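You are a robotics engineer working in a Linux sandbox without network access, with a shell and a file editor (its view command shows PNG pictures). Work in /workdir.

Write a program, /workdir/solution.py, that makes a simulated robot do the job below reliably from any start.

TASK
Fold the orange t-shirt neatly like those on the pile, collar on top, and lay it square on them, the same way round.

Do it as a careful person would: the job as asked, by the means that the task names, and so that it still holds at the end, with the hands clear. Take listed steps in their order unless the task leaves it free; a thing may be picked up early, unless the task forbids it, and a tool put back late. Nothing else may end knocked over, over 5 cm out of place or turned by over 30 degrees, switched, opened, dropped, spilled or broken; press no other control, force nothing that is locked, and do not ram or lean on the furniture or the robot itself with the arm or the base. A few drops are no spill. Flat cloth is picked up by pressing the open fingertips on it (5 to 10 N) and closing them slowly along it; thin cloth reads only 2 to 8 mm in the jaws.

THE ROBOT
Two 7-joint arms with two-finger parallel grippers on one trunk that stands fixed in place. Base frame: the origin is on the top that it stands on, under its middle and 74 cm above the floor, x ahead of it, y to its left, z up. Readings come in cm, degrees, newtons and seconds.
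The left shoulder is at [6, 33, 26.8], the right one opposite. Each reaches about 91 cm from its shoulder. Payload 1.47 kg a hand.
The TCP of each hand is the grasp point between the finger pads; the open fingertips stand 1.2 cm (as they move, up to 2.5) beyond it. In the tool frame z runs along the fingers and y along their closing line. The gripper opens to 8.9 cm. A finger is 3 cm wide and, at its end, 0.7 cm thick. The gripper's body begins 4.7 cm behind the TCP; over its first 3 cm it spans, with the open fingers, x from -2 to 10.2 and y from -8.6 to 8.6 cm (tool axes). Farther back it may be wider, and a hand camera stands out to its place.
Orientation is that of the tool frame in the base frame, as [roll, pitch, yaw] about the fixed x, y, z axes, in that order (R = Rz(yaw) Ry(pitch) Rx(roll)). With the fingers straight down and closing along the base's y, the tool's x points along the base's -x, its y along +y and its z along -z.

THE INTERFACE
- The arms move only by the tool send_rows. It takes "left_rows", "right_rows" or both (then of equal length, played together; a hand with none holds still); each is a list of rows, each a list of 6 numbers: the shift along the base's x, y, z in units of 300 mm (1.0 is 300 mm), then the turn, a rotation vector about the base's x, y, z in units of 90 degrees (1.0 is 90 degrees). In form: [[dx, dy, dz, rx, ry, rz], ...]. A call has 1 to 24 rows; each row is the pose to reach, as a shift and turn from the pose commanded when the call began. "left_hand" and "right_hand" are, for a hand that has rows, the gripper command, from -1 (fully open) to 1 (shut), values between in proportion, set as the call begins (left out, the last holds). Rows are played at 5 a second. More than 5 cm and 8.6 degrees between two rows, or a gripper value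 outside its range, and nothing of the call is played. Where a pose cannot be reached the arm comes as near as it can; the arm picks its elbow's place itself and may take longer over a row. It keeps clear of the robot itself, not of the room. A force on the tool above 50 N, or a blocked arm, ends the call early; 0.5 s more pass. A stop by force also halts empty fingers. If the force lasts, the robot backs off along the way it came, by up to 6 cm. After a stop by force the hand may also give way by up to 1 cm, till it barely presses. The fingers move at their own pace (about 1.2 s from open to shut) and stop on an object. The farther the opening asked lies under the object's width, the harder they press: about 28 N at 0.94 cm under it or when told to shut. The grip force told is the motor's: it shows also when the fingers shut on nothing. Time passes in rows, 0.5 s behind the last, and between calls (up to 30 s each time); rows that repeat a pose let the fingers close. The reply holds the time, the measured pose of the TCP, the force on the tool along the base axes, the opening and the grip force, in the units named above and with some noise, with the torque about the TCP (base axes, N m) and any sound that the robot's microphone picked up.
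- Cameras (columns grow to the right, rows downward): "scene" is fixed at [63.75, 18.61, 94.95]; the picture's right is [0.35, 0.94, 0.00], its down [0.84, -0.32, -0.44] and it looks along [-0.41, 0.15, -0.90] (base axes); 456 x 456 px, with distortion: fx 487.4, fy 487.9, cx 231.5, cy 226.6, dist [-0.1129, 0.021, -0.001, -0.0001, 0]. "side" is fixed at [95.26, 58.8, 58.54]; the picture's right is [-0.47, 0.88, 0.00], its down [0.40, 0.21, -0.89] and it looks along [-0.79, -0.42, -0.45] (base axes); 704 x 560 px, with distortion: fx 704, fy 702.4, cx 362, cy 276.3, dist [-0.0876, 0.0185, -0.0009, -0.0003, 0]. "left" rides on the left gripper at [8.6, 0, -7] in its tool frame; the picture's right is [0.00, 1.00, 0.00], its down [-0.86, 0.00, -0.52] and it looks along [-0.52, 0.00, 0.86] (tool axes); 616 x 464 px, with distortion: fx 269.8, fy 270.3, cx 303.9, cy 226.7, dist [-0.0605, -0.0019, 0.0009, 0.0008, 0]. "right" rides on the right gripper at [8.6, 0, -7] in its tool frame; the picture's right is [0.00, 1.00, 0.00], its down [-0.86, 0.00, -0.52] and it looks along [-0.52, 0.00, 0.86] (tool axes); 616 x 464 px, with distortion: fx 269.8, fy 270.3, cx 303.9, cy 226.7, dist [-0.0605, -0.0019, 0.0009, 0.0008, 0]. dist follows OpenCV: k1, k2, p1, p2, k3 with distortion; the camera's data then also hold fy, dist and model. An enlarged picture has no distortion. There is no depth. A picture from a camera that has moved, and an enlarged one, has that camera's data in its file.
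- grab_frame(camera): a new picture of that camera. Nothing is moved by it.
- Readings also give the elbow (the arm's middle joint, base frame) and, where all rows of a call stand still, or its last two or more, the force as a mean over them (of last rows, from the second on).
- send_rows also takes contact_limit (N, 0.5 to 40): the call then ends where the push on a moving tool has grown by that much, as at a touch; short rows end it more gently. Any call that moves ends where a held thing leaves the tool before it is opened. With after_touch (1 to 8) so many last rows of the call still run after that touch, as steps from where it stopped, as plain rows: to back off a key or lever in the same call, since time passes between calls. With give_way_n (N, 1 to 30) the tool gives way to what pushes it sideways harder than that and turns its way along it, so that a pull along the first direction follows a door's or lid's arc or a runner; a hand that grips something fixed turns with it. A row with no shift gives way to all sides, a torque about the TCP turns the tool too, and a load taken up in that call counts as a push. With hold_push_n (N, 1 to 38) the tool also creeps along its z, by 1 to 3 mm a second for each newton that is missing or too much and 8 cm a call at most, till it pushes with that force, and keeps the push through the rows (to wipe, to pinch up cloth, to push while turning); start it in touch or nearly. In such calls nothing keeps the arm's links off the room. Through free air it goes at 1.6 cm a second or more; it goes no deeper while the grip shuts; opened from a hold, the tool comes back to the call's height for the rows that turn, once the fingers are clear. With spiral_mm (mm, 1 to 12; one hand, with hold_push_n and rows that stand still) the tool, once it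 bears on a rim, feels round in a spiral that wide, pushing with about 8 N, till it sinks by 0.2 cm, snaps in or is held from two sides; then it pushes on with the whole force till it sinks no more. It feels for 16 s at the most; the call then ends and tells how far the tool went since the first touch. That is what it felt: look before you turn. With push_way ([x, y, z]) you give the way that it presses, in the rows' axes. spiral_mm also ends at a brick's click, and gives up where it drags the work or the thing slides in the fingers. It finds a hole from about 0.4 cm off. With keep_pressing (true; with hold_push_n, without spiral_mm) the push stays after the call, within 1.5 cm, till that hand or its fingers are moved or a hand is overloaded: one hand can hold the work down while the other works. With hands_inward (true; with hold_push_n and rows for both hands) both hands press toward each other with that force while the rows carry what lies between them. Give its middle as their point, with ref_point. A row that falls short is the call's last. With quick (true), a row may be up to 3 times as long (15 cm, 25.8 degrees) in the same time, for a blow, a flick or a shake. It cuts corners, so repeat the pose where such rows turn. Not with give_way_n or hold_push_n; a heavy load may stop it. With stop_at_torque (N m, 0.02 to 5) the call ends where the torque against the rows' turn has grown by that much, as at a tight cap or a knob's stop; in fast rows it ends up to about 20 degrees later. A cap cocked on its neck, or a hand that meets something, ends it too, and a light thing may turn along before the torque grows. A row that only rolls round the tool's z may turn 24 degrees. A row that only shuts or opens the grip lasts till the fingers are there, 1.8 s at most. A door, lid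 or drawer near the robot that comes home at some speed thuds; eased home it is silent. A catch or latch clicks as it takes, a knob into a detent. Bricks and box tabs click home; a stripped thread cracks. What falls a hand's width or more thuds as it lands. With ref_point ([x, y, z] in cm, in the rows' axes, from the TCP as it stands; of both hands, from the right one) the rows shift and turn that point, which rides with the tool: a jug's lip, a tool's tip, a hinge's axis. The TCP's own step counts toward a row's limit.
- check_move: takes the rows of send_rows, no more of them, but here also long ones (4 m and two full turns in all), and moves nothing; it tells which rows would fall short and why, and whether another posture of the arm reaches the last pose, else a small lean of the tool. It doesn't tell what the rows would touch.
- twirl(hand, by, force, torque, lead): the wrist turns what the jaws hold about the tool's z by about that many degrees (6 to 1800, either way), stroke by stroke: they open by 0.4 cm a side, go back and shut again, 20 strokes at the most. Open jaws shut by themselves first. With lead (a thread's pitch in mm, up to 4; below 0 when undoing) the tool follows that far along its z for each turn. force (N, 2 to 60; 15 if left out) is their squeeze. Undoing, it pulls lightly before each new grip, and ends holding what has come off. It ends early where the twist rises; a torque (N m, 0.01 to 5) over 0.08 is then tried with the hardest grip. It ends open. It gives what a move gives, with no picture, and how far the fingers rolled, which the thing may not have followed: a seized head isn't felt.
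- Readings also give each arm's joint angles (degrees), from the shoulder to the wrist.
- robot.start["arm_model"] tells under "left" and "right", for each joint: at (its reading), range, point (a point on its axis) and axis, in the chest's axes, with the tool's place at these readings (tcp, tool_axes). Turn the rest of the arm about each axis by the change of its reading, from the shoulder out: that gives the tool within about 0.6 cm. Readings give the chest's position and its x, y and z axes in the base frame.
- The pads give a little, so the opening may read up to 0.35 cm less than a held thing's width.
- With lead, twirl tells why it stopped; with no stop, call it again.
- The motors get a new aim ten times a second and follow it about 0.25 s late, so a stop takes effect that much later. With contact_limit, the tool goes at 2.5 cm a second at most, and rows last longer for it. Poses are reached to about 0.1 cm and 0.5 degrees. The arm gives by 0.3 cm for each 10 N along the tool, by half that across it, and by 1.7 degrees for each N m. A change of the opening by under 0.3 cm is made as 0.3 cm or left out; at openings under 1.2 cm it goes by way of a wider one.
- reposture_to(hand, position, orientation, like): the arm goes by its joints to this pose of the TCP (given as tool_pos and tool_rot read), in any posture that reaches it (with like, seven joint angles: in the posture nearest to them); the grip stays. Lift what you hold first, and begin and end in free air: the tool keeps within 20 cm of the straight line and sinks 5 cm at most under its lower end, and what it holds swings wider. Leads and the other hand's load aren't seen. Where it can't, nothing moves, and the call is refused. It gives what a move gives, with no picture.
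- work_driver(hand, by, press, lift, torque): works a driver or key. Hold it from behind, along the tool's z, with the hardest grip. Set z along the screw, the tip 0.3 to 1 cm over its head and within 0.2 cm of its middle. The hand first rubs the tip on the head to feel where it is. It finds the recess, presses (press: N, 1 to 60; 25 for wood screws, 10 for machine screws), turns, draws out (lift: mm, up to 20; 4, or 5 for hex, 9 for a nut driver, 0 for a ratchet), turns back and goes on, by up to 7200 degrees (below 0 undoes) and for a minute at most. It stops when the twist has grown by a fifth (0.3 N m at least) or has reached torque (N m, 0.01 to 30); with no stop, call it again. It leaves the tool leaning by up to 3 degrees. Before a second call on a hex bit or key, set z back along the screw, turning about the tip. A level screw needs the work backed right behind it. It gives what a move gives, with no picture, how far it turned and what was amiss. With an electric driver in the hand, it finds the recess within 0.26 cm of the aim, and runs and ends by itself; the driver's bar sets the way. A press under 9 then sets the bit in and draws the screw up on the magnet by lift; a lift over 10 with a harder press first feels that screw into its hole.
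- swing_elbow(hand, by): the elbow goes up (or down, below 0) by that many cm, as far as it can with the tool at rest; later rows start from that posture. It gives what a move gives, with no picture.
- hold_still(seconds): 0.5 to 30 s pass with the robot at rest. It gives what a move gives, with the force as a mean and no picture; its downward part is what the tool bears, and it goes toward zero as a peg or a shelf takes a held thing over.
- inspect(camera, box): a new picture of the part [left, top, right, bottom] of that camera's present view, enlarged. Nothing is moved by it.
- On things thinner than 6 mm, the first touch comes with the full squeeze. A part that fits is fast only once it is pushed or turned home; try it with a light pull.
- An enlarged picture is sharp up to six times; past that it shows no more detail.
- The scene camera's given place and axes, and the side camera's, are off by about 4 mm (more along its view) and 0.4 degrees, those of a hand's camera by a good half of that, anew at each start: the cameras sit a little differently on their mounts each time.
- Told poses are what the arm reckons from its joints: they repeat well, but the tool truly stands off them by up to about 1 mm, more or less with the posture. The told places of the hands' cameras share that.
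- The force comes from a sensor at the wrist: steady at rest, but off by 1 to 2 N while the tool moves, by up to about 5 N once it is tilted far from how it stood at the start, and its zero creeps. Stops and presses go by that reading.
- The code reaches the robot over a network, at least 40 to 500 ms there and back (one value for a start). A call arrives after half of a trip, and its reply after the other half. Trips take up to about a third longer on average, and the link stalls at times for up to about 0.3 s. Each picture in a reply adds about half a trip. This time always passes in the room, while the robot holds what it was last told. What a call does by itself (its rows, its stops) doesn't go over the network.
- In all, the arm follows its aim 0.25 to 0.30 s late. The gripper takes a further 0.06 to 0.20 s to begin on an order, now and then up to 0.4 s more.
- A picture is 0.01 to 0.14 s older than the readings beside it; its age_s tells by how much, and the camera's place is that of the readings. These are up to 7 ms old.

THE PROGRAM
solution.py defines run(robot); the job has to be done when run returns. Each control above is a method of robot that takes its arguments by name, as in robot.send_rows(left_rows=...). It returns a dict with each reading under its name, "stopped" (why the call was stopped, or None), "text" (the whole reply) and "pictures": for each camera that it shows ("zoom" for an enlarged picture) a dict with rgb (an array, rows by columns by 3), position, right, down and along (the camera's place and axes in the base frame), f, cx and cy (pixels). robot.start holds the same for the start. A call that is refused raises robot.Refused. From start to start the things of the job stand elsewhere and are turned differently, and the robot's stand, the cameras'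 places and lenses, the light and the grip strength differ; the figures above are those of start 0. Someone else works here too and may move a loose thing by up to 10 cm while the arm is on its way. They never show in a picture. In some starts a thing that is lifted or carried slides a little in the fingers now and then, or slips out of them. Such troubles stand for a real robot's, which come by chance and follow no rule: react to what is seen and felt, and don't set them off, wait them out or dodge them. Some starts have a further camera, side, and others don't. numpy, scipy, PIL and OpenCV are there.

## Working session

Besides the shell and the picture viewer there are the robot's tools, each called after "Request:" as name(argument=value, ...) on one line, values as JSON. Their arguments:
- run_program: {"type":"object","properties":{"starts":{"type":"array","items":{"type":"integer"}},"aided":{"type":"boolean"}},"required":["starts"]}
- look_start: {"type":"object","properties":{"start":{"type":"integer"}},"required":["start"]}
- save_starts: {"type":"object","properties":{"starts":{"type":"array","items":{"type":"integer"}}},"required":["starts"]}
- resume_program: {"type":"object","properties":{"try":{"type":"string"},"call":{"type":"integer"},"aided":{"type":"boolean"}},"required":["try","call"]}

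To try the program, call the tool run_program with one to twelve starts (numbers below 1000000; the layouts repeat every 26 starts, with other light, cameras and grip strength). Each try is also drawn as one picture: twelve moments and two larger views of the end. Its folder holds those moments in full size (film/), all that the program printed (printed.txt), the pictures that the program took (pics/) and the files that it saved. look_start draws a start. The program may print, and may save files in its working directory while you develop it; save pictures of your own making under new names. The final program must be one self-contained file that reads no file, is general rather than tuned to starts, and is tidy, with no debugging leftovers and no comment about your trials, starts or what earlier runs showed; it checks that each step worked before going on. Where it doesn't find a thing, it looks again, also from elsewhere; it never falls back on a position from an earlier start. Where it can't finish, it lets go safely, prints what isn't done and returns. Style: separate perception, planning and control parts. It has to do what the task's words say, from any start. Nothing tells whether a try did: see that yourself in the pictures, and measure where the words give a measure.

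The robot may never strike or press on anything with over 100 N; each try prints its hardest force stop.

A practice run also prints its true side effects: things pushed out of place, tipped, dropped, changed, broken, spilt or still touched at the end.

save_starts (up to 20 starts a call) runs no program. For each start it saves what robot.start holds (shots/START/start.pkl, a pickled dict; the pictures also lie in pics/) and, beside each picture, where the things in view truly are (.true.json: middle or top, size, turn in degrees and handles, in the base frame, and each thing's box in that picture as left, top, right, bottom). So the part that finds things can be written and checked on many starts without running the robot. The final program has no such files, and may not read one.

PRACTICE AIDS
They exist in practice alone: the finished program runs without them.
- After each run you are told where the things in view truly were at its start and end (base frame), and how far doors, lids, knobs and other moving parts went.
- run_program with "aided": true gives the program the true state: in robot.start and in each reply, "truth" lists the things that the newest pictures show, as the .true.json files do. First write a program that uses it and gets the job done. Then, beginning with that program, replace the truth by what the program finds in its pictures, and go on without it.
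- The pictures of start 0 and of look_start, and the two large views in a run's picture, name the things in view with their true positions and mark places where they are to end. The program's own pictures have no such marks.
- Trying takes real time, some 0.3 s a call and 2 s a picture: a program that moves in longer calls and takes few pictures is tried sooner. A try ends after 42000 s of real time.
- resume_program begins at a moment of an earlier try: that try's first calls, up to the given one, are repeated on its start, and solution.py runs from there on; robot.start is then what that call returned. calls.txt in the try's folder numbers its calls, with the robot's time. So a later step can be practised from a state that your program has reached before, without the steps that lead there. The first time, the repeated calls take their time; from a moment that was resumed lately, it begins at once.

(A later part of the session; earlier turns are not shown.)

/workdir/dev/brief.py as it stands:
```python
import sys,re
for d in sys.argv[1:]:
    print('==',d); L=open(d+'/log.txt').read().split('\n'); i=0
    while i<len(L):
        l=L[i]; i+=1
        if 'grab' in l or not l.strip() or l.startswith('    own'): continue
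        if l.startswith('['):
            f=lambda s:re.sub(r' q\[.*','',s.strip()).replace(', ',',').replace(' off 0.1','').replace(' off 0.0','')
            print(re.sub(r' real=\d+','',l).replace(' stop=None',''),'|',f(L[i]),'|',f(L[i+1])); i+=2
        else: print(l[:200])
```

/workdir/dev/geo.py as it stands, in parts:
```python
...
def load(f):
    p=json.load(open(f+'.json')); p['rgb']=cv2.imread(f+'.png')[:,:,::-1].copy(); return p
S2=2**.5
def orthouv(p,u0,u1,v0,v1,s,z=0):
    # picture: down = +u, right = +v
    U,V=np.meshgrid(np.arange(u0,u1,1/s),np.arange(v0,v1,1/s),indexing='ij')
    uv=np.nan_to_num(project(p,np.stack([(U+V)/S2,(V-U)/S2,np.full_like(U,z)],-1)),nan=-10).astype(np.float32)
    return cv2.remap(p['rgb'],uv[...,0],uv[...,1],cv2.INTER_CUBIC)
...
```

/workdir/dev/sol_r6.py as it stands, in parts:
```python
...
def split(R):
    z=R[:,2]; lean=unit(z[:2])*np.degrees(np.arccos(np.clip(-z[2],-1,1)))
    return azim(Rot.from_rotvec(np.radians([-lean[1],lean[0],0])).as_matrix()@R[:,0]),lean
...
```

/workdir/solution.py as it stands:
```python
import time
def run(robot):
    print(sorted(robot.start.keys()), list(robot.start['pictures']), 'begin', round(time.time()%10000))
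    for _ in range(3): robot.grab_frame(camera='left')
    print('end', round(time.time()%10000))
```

```bash
cd /workdir; for k in 0 3 16 7; do python3 dev/brief.py runs/007_start$k | grep -A7 "^strip" | cut -c1-170; done; f=""; for k in 0 3 16 7; do ls runs/007_start$k/pics/*.png | awk -F/ '{print $4}' | tr '\n' ' ' | cut -c 250-; echo; done
```

```text
strip 90.23675806820393 length 66.78145463743816 widths [[8.1, 33.3], [7.4, 32.4], [6.4, 32.4], [7.0, 32.7], [6.8, 33.5]]
[36] press t=59.7 | l [8.4,42.8,2.6] off 0.2 F[-0.8,-0.4,4.0] w6.05 | r [30.4,42.9,2.6] off 0.2 F[0.1,-0.7,2.4] w6.05
[37] seat t=60.5 | l [8.4,42.8,2.6] off 0.2 F[-0.7,-0.3,4.5] w6.05 | r [30.4,42.9,2.5] off 0.3 F[0.6,-0.9,4.1] w6.07
[38] hang fold t=65.0 | l [8.4,20.8,30.1] F[-0.1,-0.1,-0.9] w0.65 | r [30.3,20.9,30.1] F[0.0,0.1,-0.2] w0.0
[41] lay pack t=68.8 | l [8.3,45.7,4.0] F[-0.3,-2.1,3.1] w0.67 | r [30.2,45.8,4.1] F[-0.1,0.1,-0.2] w0.0
[42] release t=72.9 | l [13.2,27.8,40.8] F[-0.2,0.1,0.2] w5.04 | r [24.0,9.9,36.9] F[0.2,0.2,-0.4] w4.97
pack 109.55199432373047 40.94107113163369 25.874669066168956
[46] press t=75.3 | l [7.6,43.7,2.6] off 0.2 F[-0.7,-1.0,5.5] w8.11 | r [30.0,8.1,36.0] F[-0.1,-0.1,-0.1] w4.97
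strip 89.74307250976562 length 69.49257491347316 widths [[8.7, 33.7], [8.1, 32.6], [8.1, 32.6], [8.5, 33.0], [8.5, 33.7]]
[37] press t=71.1 | l [10.3,42.2,2.6] off 0.2 F[-3.0,0.5,4.9] w5.96 | r [30.7,42.1,2.5] F[-0.7,0.6,2.9] w5.99
[38] seat t=72.2 | l [10.3,42.2,2.5] off 0.2 F[-2.9,0.5,5.8] w5.96 | r [30.6,42.1,2.5] off 0.2 F[-0.6,-1.3,5.0] w5.99
[39] hang fold t=78.8 | l [-9.5,58.0,43.0] F[-0.6,-0.1,0.6] w0.0 | r [-12.7,37.8,43.0] F[-0.3,-0.1,-0.9] w0.0
[40] hang fold t=79.9 | l [-9.5,58.0,43.0] F[-0.6,-0.0,0.5] w0.0 | r [-12.6,37.9,43.0] F[0.0,0.3,-0.5] w0.0
[43] lay pack t=85.5 | l [23.0,52.9,4.0] F[-0.8,-0.4,-0.1] w0.0 | r [19.8,32.7,4.0] F[0.4,-0.1,-0.1] w0.0
[44] release t=90.1 stop=stopped in row 8 (left hand): the arm was blocked (forearm on something outside); the commanded pose is now the measured one | l [1.3,42.6,40.2] 
pack 91.06091177463531 67.56249030190214 25.13457951841695
strip 93.7826452255249 length 70.64947278527669 widths [[9.1, 33.9], [9.0, 32.6], [9.3, 33.0], [9.5, 33.5], [9.0, 33.4]]
[35] press t=65.4 | l [8.7,43.8,2.6] off 0.8 F[6.6,17.8,0.4] w6.05 | r [27.4,44.1,2.6] off 0.8 F[-6.5,-18.1,8.0] w6.05
[36] seat t=66.2 | l [8.8,43.9,2.4] off 1.0 F[1.8,16.5,11.0] w6.16 | r [27.4,44.1,2.6] off 0.8 F[-6.4,-16.6,7.0] w6.08
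[37] hang fold t=69.0 stop=stopped in row 8 (left hand): the held thing left the tool; the commanded pose is now the measured one | l [8.8,38.0,12.8] off 42.1 F[-0.1,0.4,
[40] lay pack t=72.2 stop=stopped in row 12 (right hand): the force on the tool passed its limit at 72 N (the readings are from after the stop) (hand on the other arm); t
[41] release t=74.8 stop=stopped in row 6 (left hand): the force on the tool passed its limit at 68 N (the readings are from after the stop) (hand on the other arm); the 
pack 114.35300827026367 16.065156862297684 41.95976274273954
[45] press t=78.5 | l [-3.2,54.8,2.4] F[0.2,-0.5,1.0] w8.03 | r [30.2,8.2,36.0] off 0.3 F[0.2,-0.1,0.3] w4.97
strip 87.48863983154297 length 69.38505036312556 widths [[7.8, 32.7], [7.2, 32.1], [6.4, 32.2], [5.2, 32.5], [4.6, 32.5]]
[35] press t=64.8 | l [10.3,44.7,2.7] off 0.7 F[3.5,12.5,0.5] w6.01 | r [31.4,42.9,2.6] off 0.7 F[-5.1,-13.9,7.8] w6.01
[36] seat t=65.7 | l [10.4,44.8,2.5] off 1.0 F[0.6,12.0,8.8] w6.12 | r [31.4,42.9,2.6] off 0.7 F[-5.2,-13.1,7.0] w6.01
[37] hang fold t=70.4 | l [9.3,22.2,30.1] off 0.2 F[0.1,0.1,-1.2] w0.36 | r [31.1,21.2,30.0] off 0.2 F[0.3,0.0,0.0] w0.0
[38] drag pack t=75.9 | l [21.5,80.8,8.8] off 0.2 F[-0.8,-1.1,0.7] w0.36 | r [18.8,59.1,8.7] F[-0.8,0.5,0.0] w0.0
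[39] drag pack t=76.9 | l [24.1,80.5,8.2] off 0.3 F[-1.3,-0.8,2.3] w0.4 | r [21.5,58.8,8.0] F[-0.6,0.2,0.5] w0.0
[40] release t=81.3 | l [1.7,68.5,40.8] off 0.2 F[0.2,-0.1,-0.5] w5.04 | r [24.0,10.0,36.8] off 0.2 F[-0.1,0.2,0.1] w4.91
t.png 042_right.png 043_side.png 049_side.png 050_scene.png 054_left.png 055_right.png 056_side.png 060_side.png 061_scene.png 065_left.png 066_side.png 

t.png 043_right.png 044_side.png 051_side.png 052_scene.png 056_left.png 057_right.png 058_side.png 065_side.png 066_scene.png 070_left.png 071_side.png 

t.png 040_right.png 041_side.png 046_side.png 047_scene.png 051_left.png 052_right.png 053_side.png 058_side.png 059_scene.png 063_left.png 064_side.png 

t.png 040_right.png 041_side.png 052_left.png 053_right.png 054_side.png 
```

```bash
cd /workdir; cat dev/world.py; cat dev/lrun.py; grep -n "def \|^class " dev/cloth.py dev/kin.py; cat runs/007_start0/pics/020_left.json
```

```text
"""Local stand-in for the robot: own cloth model, kinematic arms, simple pictures."""
import sys,pickle,json,glob,os,time,numpy as np,cv2
sys.path.insert(0,'/workdir/dev')
from cloth import *
from kin import Arm,Rot
S2=2**.5
EU,EV,EZ=np.array([1,-1,0])/S2,np.array([1,1,0])/S2,np.array([0,0,1.])
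TAB=np.stack([EU,EV,EZ],1)
def UV(u,v,z=0): return u*EU+v*EV+z*EZ
def ext(w): return 2.5-1.3*(w/8.9)**2
def rz(a): return Rot.from_euler('z',a,degrees=True).as_matrix()
def texture():
    s=10; T=[]
    P=lambda p:np.round((np.array(p,float)+[40,2])*s).astype(np.int32)
    for layer in(1,-1):
        im=np.full((70*s,80*s,3),(205,125,45),np.uint8); d=(150,88,30)
        for m in(1,-1):
            M=lambda p:(m*p[0],p[1])
            cv2.line(im,P(M(SH)),P(M(PIT)),d,4); cv2.line(im,P(M((TIP[0]-1.8,TIP[1]-.8))),P(M((LOW[0]-1.8,LOW[1]-.6))),d,3)
        cv2.line(im,P((-HW,LEN-2)),P((HW,LEN-2)),d,3); cv2.polylines(im,[P(neck(7.5 if layer>0 else 2.2,20)*1.15+[0,.6])],False,d,5)
        if layer>0:
            cv2.circle(im,P((0,20.7)),31,(230,215,170),-1)
            for y in(25.5,27.7,29.9): x=np.linspace(-7,7,40); cv2.polylines(im,[P(np.c_[x,y+.5*np.sin(x*1.4)])],False,(70,80,100),7)
        T.append(im)
    return np.array(T)
TEX=texture()
def boxmesh(c,R,h):
    V=np.array([[x,y,z] for x in(-1,1) for y in(-1,1) for z in(-1,1)])*h@np.asarray(R).T+c
    return V,np.array([[0,1,3],[0,3,2],[4,6,7],[4,7,5],[0,4,5],[0,5,1],[2,3,7],[2,7,6],[0,2,6],[0,6,4],[1,5,7],[1,7,3]])
def tube(a,b,r,n=10):
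    d=(b-a)/(np.linalg.norm(b-a)+1e-9); e=np.cross(d,[.3,.5,.81]); e/=np.linalg.norm(e)+1e-9; f=np.cross(d,e); t=np.arange(n)*2*np.pi/n; ring=r*(np.outer(np.cos(t),e)+np.outer(np.sin(t),f))
    V=np.vstack([a+ring,b+ring,a-d*r*.5,b+d*r*.5]); i=np.arange(n); j=(i+1)%n
    return V,np.vstack([np.c_[i,j,i+n],np.c_[j,j+n,i+n],np.c_[i,j,i*0+2*n],np.c_[i+n,j+n,i*0+2*n+1]])
def gridmesh(u0,u1,v0,v1,z,st=8):
    us=np.linspace(u0,u1,int((u1-u0)/st)+2); vs=np.linspace(v0,v1,int((v1-v0)/st)+2); V=np.array([UV(u,v,z) for u in us for v in vs]); m=len(vs)
    i=np.array([a*m+b for a in range(len(us)-1) for b in range(m-1)]); return V,np.vstack([np.c_[i,i+1,i+m],np.c_[i+1,i+m+1,i+m]])
class Hand: pass
class Sim:
    class Refused(Exception): pass
    def __init__(s,k=0,mut=.6,mup=.7,net=.2,arms=True,quiet=False,**cl):
        s.k=k; s.start=pickle.load(open(f'/workdir/shots/{k}/start.pkl','rb')); s.c=Cloth(**cl); s.t=0; s.net=net; s.mut,s.mup=mut,mup; s.film=[]; s.arms=arms; s.quiet=quiet; s.every=0; s.nextf=0; s.warned=set()
        th=[t for f in glob.glob(f'/workdir/shots/{k}/pics/*.true.json') for t in json.load(open(f))['things']]
        s.pile=([t for t in th if 'folded' in t['name'] and t['centre'][2]>2] or [dict(name='folded t-shirt',centre=[60,48,2.9],yaw=45.,size=[28.6,37.2,2])])[0]; s.heap=[t for t in th if 'orange' in t['name']][0]
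        s.pc=np.array([*s.pile['centre'][:2],0.]); s.pR=rz(s.pile['yaw']); s.H={}; s.cams={n:{a:b for a,b in p.items() if a!='rgb'} for n,p in s.start['pictures'].items()}
        for h in('left','right'):
            H=s.H[h]=Hand(); H.arm=Arm(s.start,h); H.q=np.radians(s.start[h+'_joint angles']); H.p=np.array(s.start[h+'_tool_pos'],float); H.R=Rot.from_euler('xyz',s.start[h+'_tool_rot'],degrees=True).as_matrix()
            H.cp,H.cR=H.p.copy(),H.R.copy(); H.w=H.cw=8.9; H.pin=None; H.wait=0; H.P=H.arm.fk(H.q)[2]; H.touch=0
    # ---- states
    def flat(s,collar,az,up=1):
        "collar: place of the pattern origin; az: direction hem->collar"
        U=s.c.U; e=np.array([np.cos(np.radians(az)),np.sin(np.radians(az)),0]); r=np.cross(e,EZ)*up
        s.c.X[:,:3]=collar+np.outer(U[:,0],r)-np.outer(U[:,1],e)+np.outer(.4+.12*U[:,2]*up,EZ); s.c.V[:]=0; s.c.since=1e9
    def pt(s,x,y): return s.c.X[s.c.at(x,y),:3].astype(float)
    def put(s,h,p,R,w=None):
        H=s.H[h]; H.p=H.cp=np.array(p,float); H.R=H.cR=R.copy(); a=H.arm; az=np.arctan2(p[1]-a.pt[0][1],p[0]-a.pt[0][0]); rest=np.array([-a.side*az,0,0,1.6,0,1.4,0]); H.q,_,_,H.P=a.ik(H.p,R,rest,rest)
        if w is not None: H.w=H.cw=w
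    # ---- physics
    def colliders(s):
        Z=np.zeros(3); I=np.eye(3)
        B=[(UV(-4.5,40,-3.5),TAB,(38.9,67,1.12),2.5,s.mut,Z),(s.pc+[0,0,0],s.pR,(12.4,16.7,1.9),2.12,s.mup,Z),(UV(0,0,0),I,(0,0,4),5.5,.3,Z),(UV(0,0,40),I,(0,0,40),2,.3,Z),((6,33,10),I,(0,0,22),5.5,.3,Z),((6,-33,10),I,(0,0,22),5.5,.3,Z),((0,0,-80),I,(300,300,3),3,.6,Z)]
        for H in s.H.values(): B.append((H.p-H.R[:,2]*17,H.R,(0.5,2.5,7),4,.2,H.v))
        return B
    def close_on(s,H):
        X=s.c.X[:,:3]; L=(X-H.p)@H.R; e=ext(H.w); m=(np.abs(L[:,0])<1.9)&(np.abs(L[:,1])<H.w/2+.5)&(L[:,2]>-2.5)&(L[:,2]<e+1.0)&(s.c.W>0)
        if m.sum()<1 or (L[m,2]<e+.35).sum()<1: return
        i=np.where(m)[0]; ysp=np.ptp(L[i,1]); zsp=np.ptp(L[i,2]); H.pin=i; H.w0=H.w; H.L0=L[i].copy(); s.c.W[i]=0
        n=H.R[2]; low=np.array([ (X[i][np.hypot(*(L[i,:2]-l[:2]).T)<2.2,2]).min() for l in L[i]]); H.d=np.clip(X[i,2]-low,0,1.2)*.8+.12; H.tent=abs(n[2])>.45
    def pinned(s,H):
        L=H.L0.copy(); f=np.clip((H.w-.6)/(H.w0-.6),0,1)
        if not H.tent: L[:,1]*=f+(1-f)*.2; return L
        h=H.w0/2+.5; y=L[:,1]; a=h-np.abs(y); co=f; si=np.sqrt(1-f*f); sg=np.clip(y/.4,-1,1); b=min(1,(1-f)*4)
        T=np.c_[L[:,0],y*co+sg*H.d*si,ext(H.w)+.2-(a*si+H.d*co+H.d*si*(1-np.abs(sg)))]
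        return L*(1-b)+T*b
    def tick(s,aim,dt=.02):
        for h,H in s.H.items():
            p,R=aim.get(h,(H.cp,H.cR)); k=dt/.13; old=H.p; H.p=H.p+(p-H.p)*k; H.v=(H.p-old)/dt
            if np.abs(R-H.R).max()>1e-5: H.R=Rot.from_rotvec(Rot.from_matrix(R@H.R.T).as_rotvec()*k).as_matrix()@H.R
            H.wait-=dt
            if H.wait<=0 and H.w!=H.cw:
                if H.cw<H.w and H.pin is None and H.w>1.5 and H.cw<1: s.close_on(H)
                lo=.6 if H.pin is not None else 0; w0=H.w; H.w=max(lo,H.w+np.clip(H.cw-H.w,-7.4*dt,7.4*dt))
                if H.pin is not None and H.w>w0 and H.w>1.3: s.c.W[H.pin]=s.c.W0[H.pin]; s.c.V[H.pin]=0; H.pin=None
            if H.pin is not None: s.c.G[H.pin,:3]=np.clip((H.p+s.pinned(H)@H.R.T-s.c.X[H.pin,:3])/dt,-150,150)
        if any(H.pin is not None for H in s.H.values()) or np.abs(s.c.V).max()>.6 or s.t<.3: s.c.boxes(s.colliders()); s.c.run(dt)
        s.t+=dt
        if s.every and s.t>=s.nextf: s.nextf=s.t+s.every; s.snap()
    def wait(s,t):
        for _ in range(round(t/.02)): s.tick({})
    def warn(s,kind,*a):
        if not s.quiet and (kind,int(s.t/3)) not in s.warned: print(f'  ! t={s.t:.1f}',kind,*a); s.warned.add((kind,int(s.t/3)))
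    def body(s,H):
        P=H.P; sh=np.array([*P[0][:2],26.8]); el=P[3]; wr=P[5]; fl=H.p-H.R[:,2]*15
        return [(sh,P[2],6),(P[2],el,5.5),(el,wr,4.5),(wr,P[6],4.5),(P[6],fl,4.5),(fl,H.p-H.R[:,2]*7,5),(H.p-H.R[:,2]*8.5+H.R[:,0]*8.5,H.p-H.R[:,2]*8.5,2.5),(H.p-H.R[:,2]*6,H.p+H.R[:,2]*1,1.6)]
    def check(s):
        pts={}
        for h,H in s.H.items():
            Q=np.array([[*(a+(b-a)*f),r] for a,b,r in s.body(H) for f in(0,.25,.5,.75,1)]); pts[h]=Q
            d=np.hypot(Q[:,0],Q[:,1])-Q[:,3]-np.where(Q[:,2]<16,7,2.5)
            if d.min()<1: s.warn(h+' post',d.min().round(1),d.argmin()//5)
            d=Q[:,:3]@EU+45-Q[:,3]
            if d.min()<1: s.warn(h+' wall',d.min().round(1))
            on=(Q[:-5,:3]@EU<36+Q[:-5,3]); d=np.where(on,Q[:-5,2]-Q[:-5,3],9)
            if d.min()<0: s.warn(h+' table',d.min().round(1),d.argmin()//5)
        A,B=pts['left'],pts['right']; d=np.linalg.norm(A[:,None,:3]-B[None,:,:3],axis=2)-A[:,None,3]-B[None,:,3]
        if d.min()<2: s.warn('arms',d.min().round(1),np.array(np.unravel_index(d.argmin(),d.shape))//5)
    def reply(s,stopped=None,pictures=None):
        r=dict(stopped=stopped,text='',time_s=round(s.t,1),pictures=pictures or {},truth=s.truth())
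        for h,H in s.H.items():
            tip=H.p[2]+min((H.R@[0,y*H.w/2,ext(H.w)])[2] for y in(-1,1)); L=(H.p-s.pc)@s.pR; fl=3.9 if abs(L[0])<14.3 and abs(L[1])<18.6 else 0 if H.p@EU<36 else -99
            X=s.c.X; near=(np.hypot(X[:,0]-H.p[0],X[:,1]-H.p[1])<3)&(s.c.W>0); fl+=.6*near.any()
            r.update({h+'_tool_pos':H.p.round(2).tolist(),h+'_tool_rot':Rot.from_matrix(H.R).as_euler('xyz',degrees=True).round(1).tolist(),h+'_contact_force':[0,0,round(max(0,fl-tip)*25,1)],h+'_torque':[0,0,0],h+'_grip_width':round(float(H.w),2),h+'_finger_force':0,h+'_joint angles':np.degrees(H.q).round(1).tolist(),h+'_elbow':H.P[3].round(2).tolist()})
        return r
    def truth(s):
        X=s.c.X[:,:3].astype(float); r=cv2.boxPoints(cv2.minAreaRect(X[:,:2].astype(np.float32))); f=lambda p:np.round(p,1).tolist()
        return [dict(name='orange t-shirt',centre=f(X.mean(0)),corners=[f(X[np.argmin(np.hypot(*(X[:,:2]-p).T))]) for p in r],top_z=f(X[:,2].max()),own_corners=[f(s.pt(*p)) for p in((-HW,LEN),(HW,LEN),TIP,(-TIP[0],TIP[1]))],lies_open=0,neck=f(s.pt(0,2.2))),s.pile]
    def begin(s):
        s.wait(.4); s.start=dict(s.start); s.start.update(s.reply()); s.start['pictures']={c:s.picture(c) for c in s.cams}; return s
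    def send_rows(s,quick=False,contact_limit=None,hold_push_n=None,**a):
        s.wait(s.net/2); plan={}; stopped=None
        for h,H in s.H.items():
            rows=a.get(h+'_rows')
            if rows is None: continue
            rows=np.array(rows,float); assert 1<=len(rows)<=24; prev=np.zeros(6); L=[(H.cp,H.cR)]; Q=[]; q=H.q
            for r in rows:
                dd=np.linalg.norm((r-prev)[:3])*30; da=np.degrees((Rot.from_rotvec(r[3:]*np.pi/2)*Rot.from_rotvec(prev[3:]*np.pi/2).inv()).magnitude()); prev=r
                if dd>(15 if quick else 5) or da>(25.8 if quick else 8.6): raise s.Refused(f'row too long {dd} {da}')
                p=H.cp+r[:3]*30; R=Rot.from_rotvec(r[3:]*np.pi/2).as_matrix()@H.cR; P=H.P
                if s.arms:
                    q,e,er,P=H.arm.ik(p,R,q,n=10)
                    if e>.5 or er>2: s.warn(h+' short',(TAB.T@p).round(),round(e,1),round(er,1),np.degrees(q).round()); p,R=H.arm.fk(q)[:2]
                L.append((p,R)); Q.append((q,P))
            plan[h]=(L,Q); n=len(rows)
            if a.get(h+'_hand') is not None: H.cw=(1-a[h+'_hand'])/2*8.9; H.wait=.15
        for i in range(n):
            rv={h:Rot.from_matrix(L[i+1][1]@L[i][1].T).as_rotvec() for h,(L,Q) in plan.items()}
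            for k in range(1,11): s.tick({h:(L[i][0]+(L[i+1][0]-L[i][0])*k/10,Rot.from_rotvec(rv[h]*k/10).as_matrix()@L[i][1]) for h,(L,Q) in plan.items()})
            for h,(L,Q) in plan.items(): H=s.H[h]; H.cp,H.cR=L[i+1]; H.q,H.P=Q[i]
            if contact_limit and all(H.pin is not None for H in s.H.values()):
                A,B=s.H.values()
                if np.linalg.norm(A.cp-B.cp)>np.linalg.norm(s.c.U[A.pin,:2].mean(0)-s.c.U[B.pin,:2].mean(0))-.3: stopped='contact'; break
            if s.arms: s.check()
        s.wait(.5)
        for _ in range(60):
            if n==1 and any(abs(H.w-max(H.cw,.6*(H.pin is not None)))>.05 for H in s.H.values()): s.wait(.02)
        s.wait(s.net/2); return s.reply(stopped)
    def hold_still(s,seconds): s.wait(seconds); return s.reply()
    def grab_frame(s,camera):
        if camera not in s.cams: raise s.Refused('no camera')
        s.wait(s.net); return s.reply(pictures={camera:s.picture(camera)})
    def inspect(s,camera,box):
        s.wait(s.net); p=s.campose(camera); k=616/(box[2]-box[0]); p.update(f=p['f']*k,fy=p['f']*k,cx=(p['cx']-box[0])*k,cy=(p['cy']-box[1])*k); p['rgb']=s.render(p,616,int((box[3]-box[1])*k),camera); p.pop('dist'); return s.reply(pictures={'zoom':p})
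    # ---- pictures
    def campose(s,c):
        p=dict(s.cams[c]); p['dist']=np.zeros(5); p['fy']=p['f']
        if c in s.H: H=s.H[c]; p.update(position=H.p+H.R@[8.6,0,-7],right=H.R[:,1].copy(),down=H.R@[-.8556,0,-.5176],along=H.R@[-.5176,0,.8556])
        return p
    def picture(s,c):
        p=s.campose(c); p['rgb']=s.render(p,*{'scene':(456,456),'side':(704,560)}.get(c,(616,464)),c); return p
    def render(s,p,w,hh,cam=None,arms=True):
        if not hasattr(s,'fixed'):
            o=np.array([(-14.3,-18.6),(14.3,-18.6),(14.3,15.4),(10.6,16.4),(8.5,18.6),(4,16.8),(0,16.3),(-4,16.8),(-8.5,18.6),(-10.6,16.4),(-14.3,15.4)]); n=len(o); i=np.arange(n); j=(i+1)%n
            V=np.vstack([np.c_[o,np.full(n,3.8)],np.c_[o,np.zeros(n)],[[0,0,3.9]]])@s.pR.T+s.pc
            s.fixed=[(*gridmesh(-45,36,-30,108,0),(200,195,180)),(*gridmesh(-200,300,-200,300,-74,40),(170,150,120)),(V,np.vstack([np.c_[i,j,i*0+2*n],np.c_[i,j,i+n],np.c_[j,j+n,i+n]]),(62,85,115)),(*tube(UV(0,0,0),UV(0,0,5),5.5),(90,90,90)),(*tube(UV(0,0,0),UV(0,0,90),1.8),(50,50,60))]+[(*tube(np.array([6,y,0.]),np.array([6,y,28.]),5.5),(215,210,200)) for y in(33,-33)]
        M=list(s.fixed)
        for h,H in s.H.items():
            for y in(-1,1): M.append((*boxmesh(H.p+H.R@[0,y*(H.w/2+.5),ext(H.w)-3.2],H.R,(1.5,.5,3.2)),(30,30,30))); M.append((*tube(H.p+H.R@[0,y*(H.w/2+1.5),-3.5],H.p+H.R@[0,y*4,-8],1.3),(30,30,30)))
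            if arms and h!=cam: M+=[(*tube(a,b,r),(215,210,200)) for a,b,r in s.body(H)[(0 if s.arms else 5):-1]]
        X=s.c.X[:,:3].astype(float); V=[X]; T=[s.c.T]; C=[np.zeros((len(s.c.T),3))]; n=len(X)
        for v,t,c in M: V.append(v); T.append(t+n); n+=len(v); C.append(np.tile(c,(len(t),1)))
        V=np.vstack(V); T=np.ascontiguousarray(np.vstack(T),np.int32); C=np.vstack(C); d=V-p['position']; z=d@p['along']; z=np.where(z>1,z,-1)
        Q=v4(np.c_[np.clip(p['f']*(d@p['right'])/z+p['cx'],-3e4,3e4),np.clip(p['f']*(d@p['down'])/z+p['cy'],-3e4,3e4),1/z]); Z=np.zeros(w*hh,np.float32); ID=np.full(w*hh,-1,np.int32); BC=np.zeros((w*hh,4),np.float32)
        raster(Q,T,len(T),w,hh,Z,ID,BC); N=np.cross(V[T[:,1]]-V[T[:,0]],V[T[:,2]]-V[T[:,0]]); N/=np.linalg.norm(N,axis=1)[:,None]+1e-9; N*=-np.sign((N*d[T[:,0]]).sum(1))[:,None]
        sh=.55+.5*np.clip(N@np.array([.35,-.3,.88]),-.3,1); col=C[ID]; m=(ID>=0)&(ID<len(s.c.T)); uv=(s.c.U[s.c.T[ID[m]],:2]*BC[m,:3,None]).sum(1)
        col[m]=TEX[(s.c.lay[ID[m]]<0)*1,np.clip((uv[:,1]+2)*10,0,699).astype(int),np.clip((uv[:,0]+40)*10,0,799).astype(int)]
        Zi=(1/np.maximum(Z,1e-3)).reshape(hh,w); ao=np.clip(1-.35*np.clip(Zi-cv2.GaussianBlur(np.minimum(Zi,cv2.erode(Zi,np.ones((7,7)))+4),(0,0),2)-0,0,1),.5,1) if cam is None else np.ones_like(Zi)
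        col=col*(sh[ID]*np.where(m,ao.ravel(),1))[:,None]; col[ID<0]=(150,140,115); return np.clip(col,0,255).astype(np.uint8).reshape(hh,w,3)
    def view(s,eye,at,f,w,h,up=EZ,arms=False):
        a=(at-eye)/np.linalg.norm(at-eye); r=np.cross(a,up); r/=np.linalg.norm(r); return s.render(dict(position=eye,along=a,right=r,down=np.cross(a,r),f=f,cx=w/2,cy=h/2),w,h,arms=arms)
    def snap(s,label='',eye=(120,-10,75),top=True):
        ims=[s.view(UV(*eye),UV(12,45,14),420,400,300)]
        if top: ims.append(s.view(UV(12,48,600),UV(12,48,0),600*3.6,400,300,-EU))
        im=np.vstack(ims); cv2.putText(im,f'{s.t:.1f} {label}',(4,14),0,.5,(0,0,255),1); s.film.append(im)
    def sheet(s,f='/workdir/out/a.png',cols=5): sheet(s.film,f,cols)
    def score(s):
        "edges of the shirt in the pile's frame, as offsets from the pile's edges"
        L=(s.c.X[:,:3]-s.pc)@s.pR; g=np.zeros((600,600),np.uint8)
        for t in np.round(L[s.c.T][:,:,:2]*5+300).astype(np.int32): cv2.fillConvexPoly(g,t,1)
        ys,xs=np.nonzero(g); x,y=(xs-300)/5,(ys-300)/5; (c,(a,b),an)=cv2.minAreaRect(np.c_[x,y].astype(np.float32)); an=(an+45)%90-45
        return dict(x=(round(x.min()+14.3,1),round(x.max()-14.3,1)),y=(round(y.min()+18.6,1),round(y.max()-18.6,1)),size=(round(min(a,b),1),round(max(a,b),1)),ang=round(an,1),fill=round(g.sum()/25/a/b,3),neck=((s.pt(0,2.2)-s.pc)@s.pR).round(1).tolist(),top=round(float(L[:,2].max()),1))
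def sheet(ims,f='/workdir/out/a.png',cols=5):
    ims=list(ims)
    while len(ims)%cols: ims.append(ims[0]*0)
    cv2.imwrite(f,np.vstack([np.hstack(ims[i:i+cols]) for i in range(0,len(ims),cols)])[:,:,::-1])
# local run of solution.py: lrun.py start [key=value ...]
import sys,os,pickle,time,traceback,numpy as np
sys.path.insert(0,'/workdir/dev')
from world import *
k=int(sys.argv[1]); opt={a.split('=')[0]:eval(a.split('=')[1]) for a in sys.argv[2:]}; tag=opt.pop('tag',k); src=opt.pop('src','/workdir/solution.py'); cols=opt.pop('cols',7)
s=Sim(k,**{'c':1.8,**opt}); X=pickle.load(open('/workdir/dev/heap.pk','rb'))[:,:3].astype(float); A=X[s.c.at(*TIP)]*[1,1,0]; C=X.mean(0)*[1,1,0]
rA=np.array(s.heap['own_corners'][2])*[1,1,0]; rC=np.array(s.heap['centre'])*[1,1,0]; az=lambda d:np.degrees(np.arctan2(d[1],d[0]))
s.c.X[:,:3]=(X-A)@rz(az(rA-rC)-az(A-C)).T+rA+(rA-rC)*.15
d=f'/tmp/l{tag}'; os.makedirs(d,exist_ok=True); os.chdir(d); open('log.txt','w').close()
s.begin(); g={}; exec(compile(open(src).read(),src,'exec'),g); take=g['Bot'].take
def tk(b,rep,what=''):
    if what=='lift A':
        L=s.H['left']; p=np.array(s.heap['own_corners'][3])+UV(3,2); e=(L.p-p); e/=np.linalg.norm(e); n=np.cross(e*[1,1,0],EZ); n/=np.linalg.norm(n); U=s.c.U
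        s.c.W[:]=s.c.W0; s.c.V[:]=0; s.c.since=1e9; Lh=np.linalg.norm((L.p-p)[:2]); eh=np.cross(EZ,n); t=(U[:,0]+35.8); hgt=np.clip(t-16,0,None)/53.3*(L.p[2]-1); run=np.where(t<16,t,16+(t-16)/53.3*(Lh-16))
        s.c.X[:,:3]=p*[1,1,0]+np.outer(run,eh)+np.outer(U[:,1]-12,n)+np.outer(hgt+.5,EZ)+np.outer(.14*U[:,2],np.array([0,0,1.]))-np.outer(.14*U[:,2]*(t>16),eh)
        L.pin=np.where(np.hypot(U[:,0]-33.3,U[:,1]-12.5)<2.2)[0]; L.L0=(s.c.X[L.pin,:3]-L.p)@L.R; L.w0=L.w+1e-3; L.tent=False; s.c.W[L.pin]=0; L.L0[:,1]*=5; s.wait(2.5); rep.update(s.reply())
    if what[:4]!='grab' and what not in('seat','survey'): s.snap(what)
    for c,p in rep.get('pictures',{}).items(): cv2.imwrite(f'{b.n+1:03d}_{c}.png',p['rgb'][:,:,::-1])
    return take(b,rep,what)
g['Bot'].take=tk
try: g['run'](s)
except Exception: traceback.print_exc()
print(tag,'t',round(s.t),s.score()); pickle.dump(s.c.X,open('X.pk','wb')); sheet([cv2.resize(f,None,fx=.72,fy=.72,interpolation=cv2.INTER_AREA) for f in s.film],f'/workdir/out/l{tag}.png',cols)
dev/cloth.py:8:def rebuild(X:'V',n:int,T:'I',nt:int,rad:float,head:'I',nxt:'I',cell:'I',cnt:'I',L:'I',S:'F',cnt0:'I',L0:'I',S0:'F',X0:'V'):
dev/cloth.py:35:def steps(ns:int,X:'V',P:'V',V:'V',W:'F',n:int,E:'I',R:'F',ne:int,B:'I',BK:'F',nb:int,Fb:'V',T:'I',nt:int,TG:'V',cnt:'I',L:'I',S:'F',X0:'V',G:'V',BX:'V',nbx:int,dt:float,h:float,mu:float,damp:float,lim:float,air:float,bf:float,TH:'F'):
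dev/cloth.py:99:def raster(Q:'V',T:'I',nt:int,w:int,hh:int,Z:'F',ID:'I',BC:'V'):
dev/cloth.py:112:def v4(a): a=np.asarray(a,np.float32); return np.ascontiguousarray(np.concatenate([a,np.zeros(a.shape[:-1]+(1,),np.float32)],-1))
dev/cloth.py:116:def neck(depth,n): a=np.linspace(0,np.pi,n); return np.c_[-HPS[0]*np.cos(a),depth*np.sin(a)**.85]
dev/cloth.py:117:def shirt(sp=2.1,seed=0):
dev/cloth.py:118:    def seg(a,b): n=max(1,round(np.hypot(a[0]-b[0],a[1]-b[1])/sp)); return np.linspace(a,b,n+1)
dev/cloth.py:122:        def add(P,s):
dev/cloth.py:144:class Cloth:
dev/cloth.py:145:    def __init__(s,c=1.9,mu=.5,h=.22,dt=1e-3,damp=1.5,air=.02,bf=0.0,soft=.5,seed=0):
dev/cloth.py:161:    def boxes(s,bs):
dev/cloth.py:164:    def run(s,t):
dev/cloth.py:170:    def at(s,x,y): return int(np.argmin((s.U[:,0]-x)**2+(s.U[:,1]-y)**2+.01*s.U[:,2]))
dev/kin.py:3:def rod(a,t):
dev/kin.py:5:class Arm:
dev/kin.py:6:    def __init__(s,start,h):
dev/kin.py:10:    def fk(s,q):
dev/kin.py:16:    def ik(s,p,R,q,rest=None,n=60):
{"position": [43.8, 9.95, 39.94], "right": [-0.7059, -0.7083, -0.0038], "down": [-0.6869, 0.6834, 0.2473], "along": [-0.1725, 0.1772, -0.9689], "f": 269.8, "cx": 303.9, "cy": 226.7, "fy": 270.3, "dist": [-0.0605, -0.0019, 0.0009, 0.0008, 0], "model": "radial", "age_s": 0.026}
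```

```bash
cd /workdir; cat > dev/col.py <<'E'
import sys,glob,json,numpy as np,cv2
sys.path.insert(0,'dev'); from geo import *
TAB=np.array([[1,1,0],[-1,1,0],[0,0,S2]])/S2
for d in sorted(glob.glob('runs/00[47]_*')):
    k=int(d.split('start')[1]); T={}
    for f in glob.glob(f'shots/{k}/pics/*.true.json'):
        for t in json.load(open(f))['things']: T['o' if 'orange' in t['name'] else 'top' if t['centre'][2]>2 else 'low']=t
    if 'top' not in T: continue
    p=load(sorted(glob.glob(d+'/pics/00[1-9]_left.png'))[0][:-4]); c=TAB.T@T['top']['centre']; h=TAB.T@T['o']['centre']
    def med(u,v,z): return np.median(orthouv(p,u-2,u+2,v-2,v+2,4,z).reshape(-1,3),0)
    s=f'{d[5:]:12s}'
    for n,x in(('pile',med(c[0]+6,c[1],3.9)),('heap',med(h[0]+5,h[1],5)),('table',med(32,h[1]-12,0)),('floor',med(42,40,0))):
        s+=f' {n} {x.astype(int)} rb {np.log(x[0]/max(x[2],1)):+.2f} rg {np.log(x[0]/max(x[1],1)):+.2f} |'
    print(s)
E
python3 dev/col.py 2>&1 | grep -v Warn; python3 dev/geo.py -35,45,-10,105,5,1 2 runs/004_start2/pics/00[1-9]_{left,right}.png runs/004_start12/pics/00[1-9]_{left,right}.png
```

```text
004_start1   pile [54 64 74] rb -0.32 rg -0.18 | heap [134  82  30] rb +1.50 rg +0.49 | table [220 203 175] rb +0.23 rg +0.08 | floor [174 153 119] rb +0.38 rg +0.13 |
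004_start10  pile [40 47 56] rb -0.34 rg -0.16 | heap [116  70  26] rb +1.50 rg +0.51 | table [189 170 151] rb +0.22 rg +0.11 | floor [150 129 102] rb +0.39 rg +0.15 |
004_start12  pile [41 50 62] rb -0.41 rg -0.20 | heap [96 59 22] rb +1.47 rg +0.49 | table [185 173 158] rb +0.16 rg +0.07 | floor [144 127 104] rb +0.33 rg +0.13 |
004_start13  pile [48 57 70] rb -0.38 rg -0.17 | heap [132  82  33] rb +1.39 rg +0.48 | table [198 182 164] rb +0.19 rg +0.08 | floor [163 142 115] rb +0.35 rg +0.14 |
004_start17  pile [40 48 60] rb -0.41 rg -0.18 | heap [100  63  24] rb +1.43 rg +0.47 | table [167 155 141] rb +0.17 rg +0.07 | floor [129 112  91] rb +0.35 rg +0.14 |
004_start2   pile [51 59 70] rb -0.32 rg -0.15 | heap [112  68  25] rb +1.50 rg +0.50 | table [214 196 173] rb +0.21 rg +0.09 | floor [170 147 117] rb +0.37 rg +0.15 |
004_start20  pile [50 59 70] rb -0.34 rg -0.17 | heap [145  91  38] rb +1.34 rg +0.47 | table [213 193 170] rb +0.23 rg +0.10 | floor [167 144 112] rb +0.40 rg +0.15 |
004_start3   pile [57 66 76] rb -0.29 rg -0.15 | heap [143  88  33] rb +1.47 rg +0.49 | table [209 189 163] rb +0.25 rg +0.10 | floor [169 145 111] rb +0.42 rg +0.15 |
004_start4   pile [46 57 69] rb -0.41 rg -0.21 | heap [130  84  33] rb +1.37 rg +0.43 | table [208 199 178] rb +0.16 rg +0.04 | floor [167 152 120] rb +0.33 rg +0.09 |
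004_start5   pile [68 80 96] rb -0.34 rg -0.16 | heap [168 105  43] rb +1.36 rg +0.47 | table [254 237 213] rb +0.18 rg +0.07 | floor [204 178 145] rb +0.34 rg +0.14 |
004_start9   pile [35 41 49] rb -0.34 rg -0.16 | heap [90 53 17] rb +1.67 rg +0.53 | table [150 135 115] rb +0.27 rg +0.11 | floor [117  98  74] rb +0.46 rg +0.18 |
007_start0   pile [63 72 83] rb -0.28 rg -0.13 | heap [165 102  40] rb +1.42 rg +0.48 | table [239 216 185] rb +0.26 rg +0.10 | floor [197 168 132] rb +0.40 rg +0.16 |
007_start13  pile [52 63 76] rb -0.38 rg -0.19 | heap [152  98  42] rb +1.29 rg +0.44 | table [216 199 179] rb +0.19 rg +0.08 | floor [187 164 136] rb +0.32 rg +0.13 |
007_start16  pile [54 70 87] rb -0.48 rg -0.26 | heap [131  87  37] rb +1.27 rg +0.41 | table [212 208 192] rb +0.10 rg +0.02 | floor [176 165 137] rb +0.25 rg +0.06 |
007_start3   pile [68 79 91] rb -0.29 rg -0.15 | heap [182 116  48] rb +1.34 rg +0.45 | table [248 224 194] rb +0.25 rg +0.10 | floor [208 179 141] rb +0.39 rg +0.15 |
007_start5   pile [66 79 96] rb -0.37 rg -0.18 | heap [169 107  44] rb +1.35 rg +0.46 | table [255 240 217] rb +0.16 rg +0.06 | floor [206 181 149] rb +0.32 rg +0.13 |
007_start7   pile [40 49 61] rb -0.42 rg -0.20 | heap [122  78  32] rb +1.34 rg +0.45 | table [173 161 145] rb +0.18 rg +0.07 | floor [139 123  99] rb +0.34 rg +0.12 |
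```

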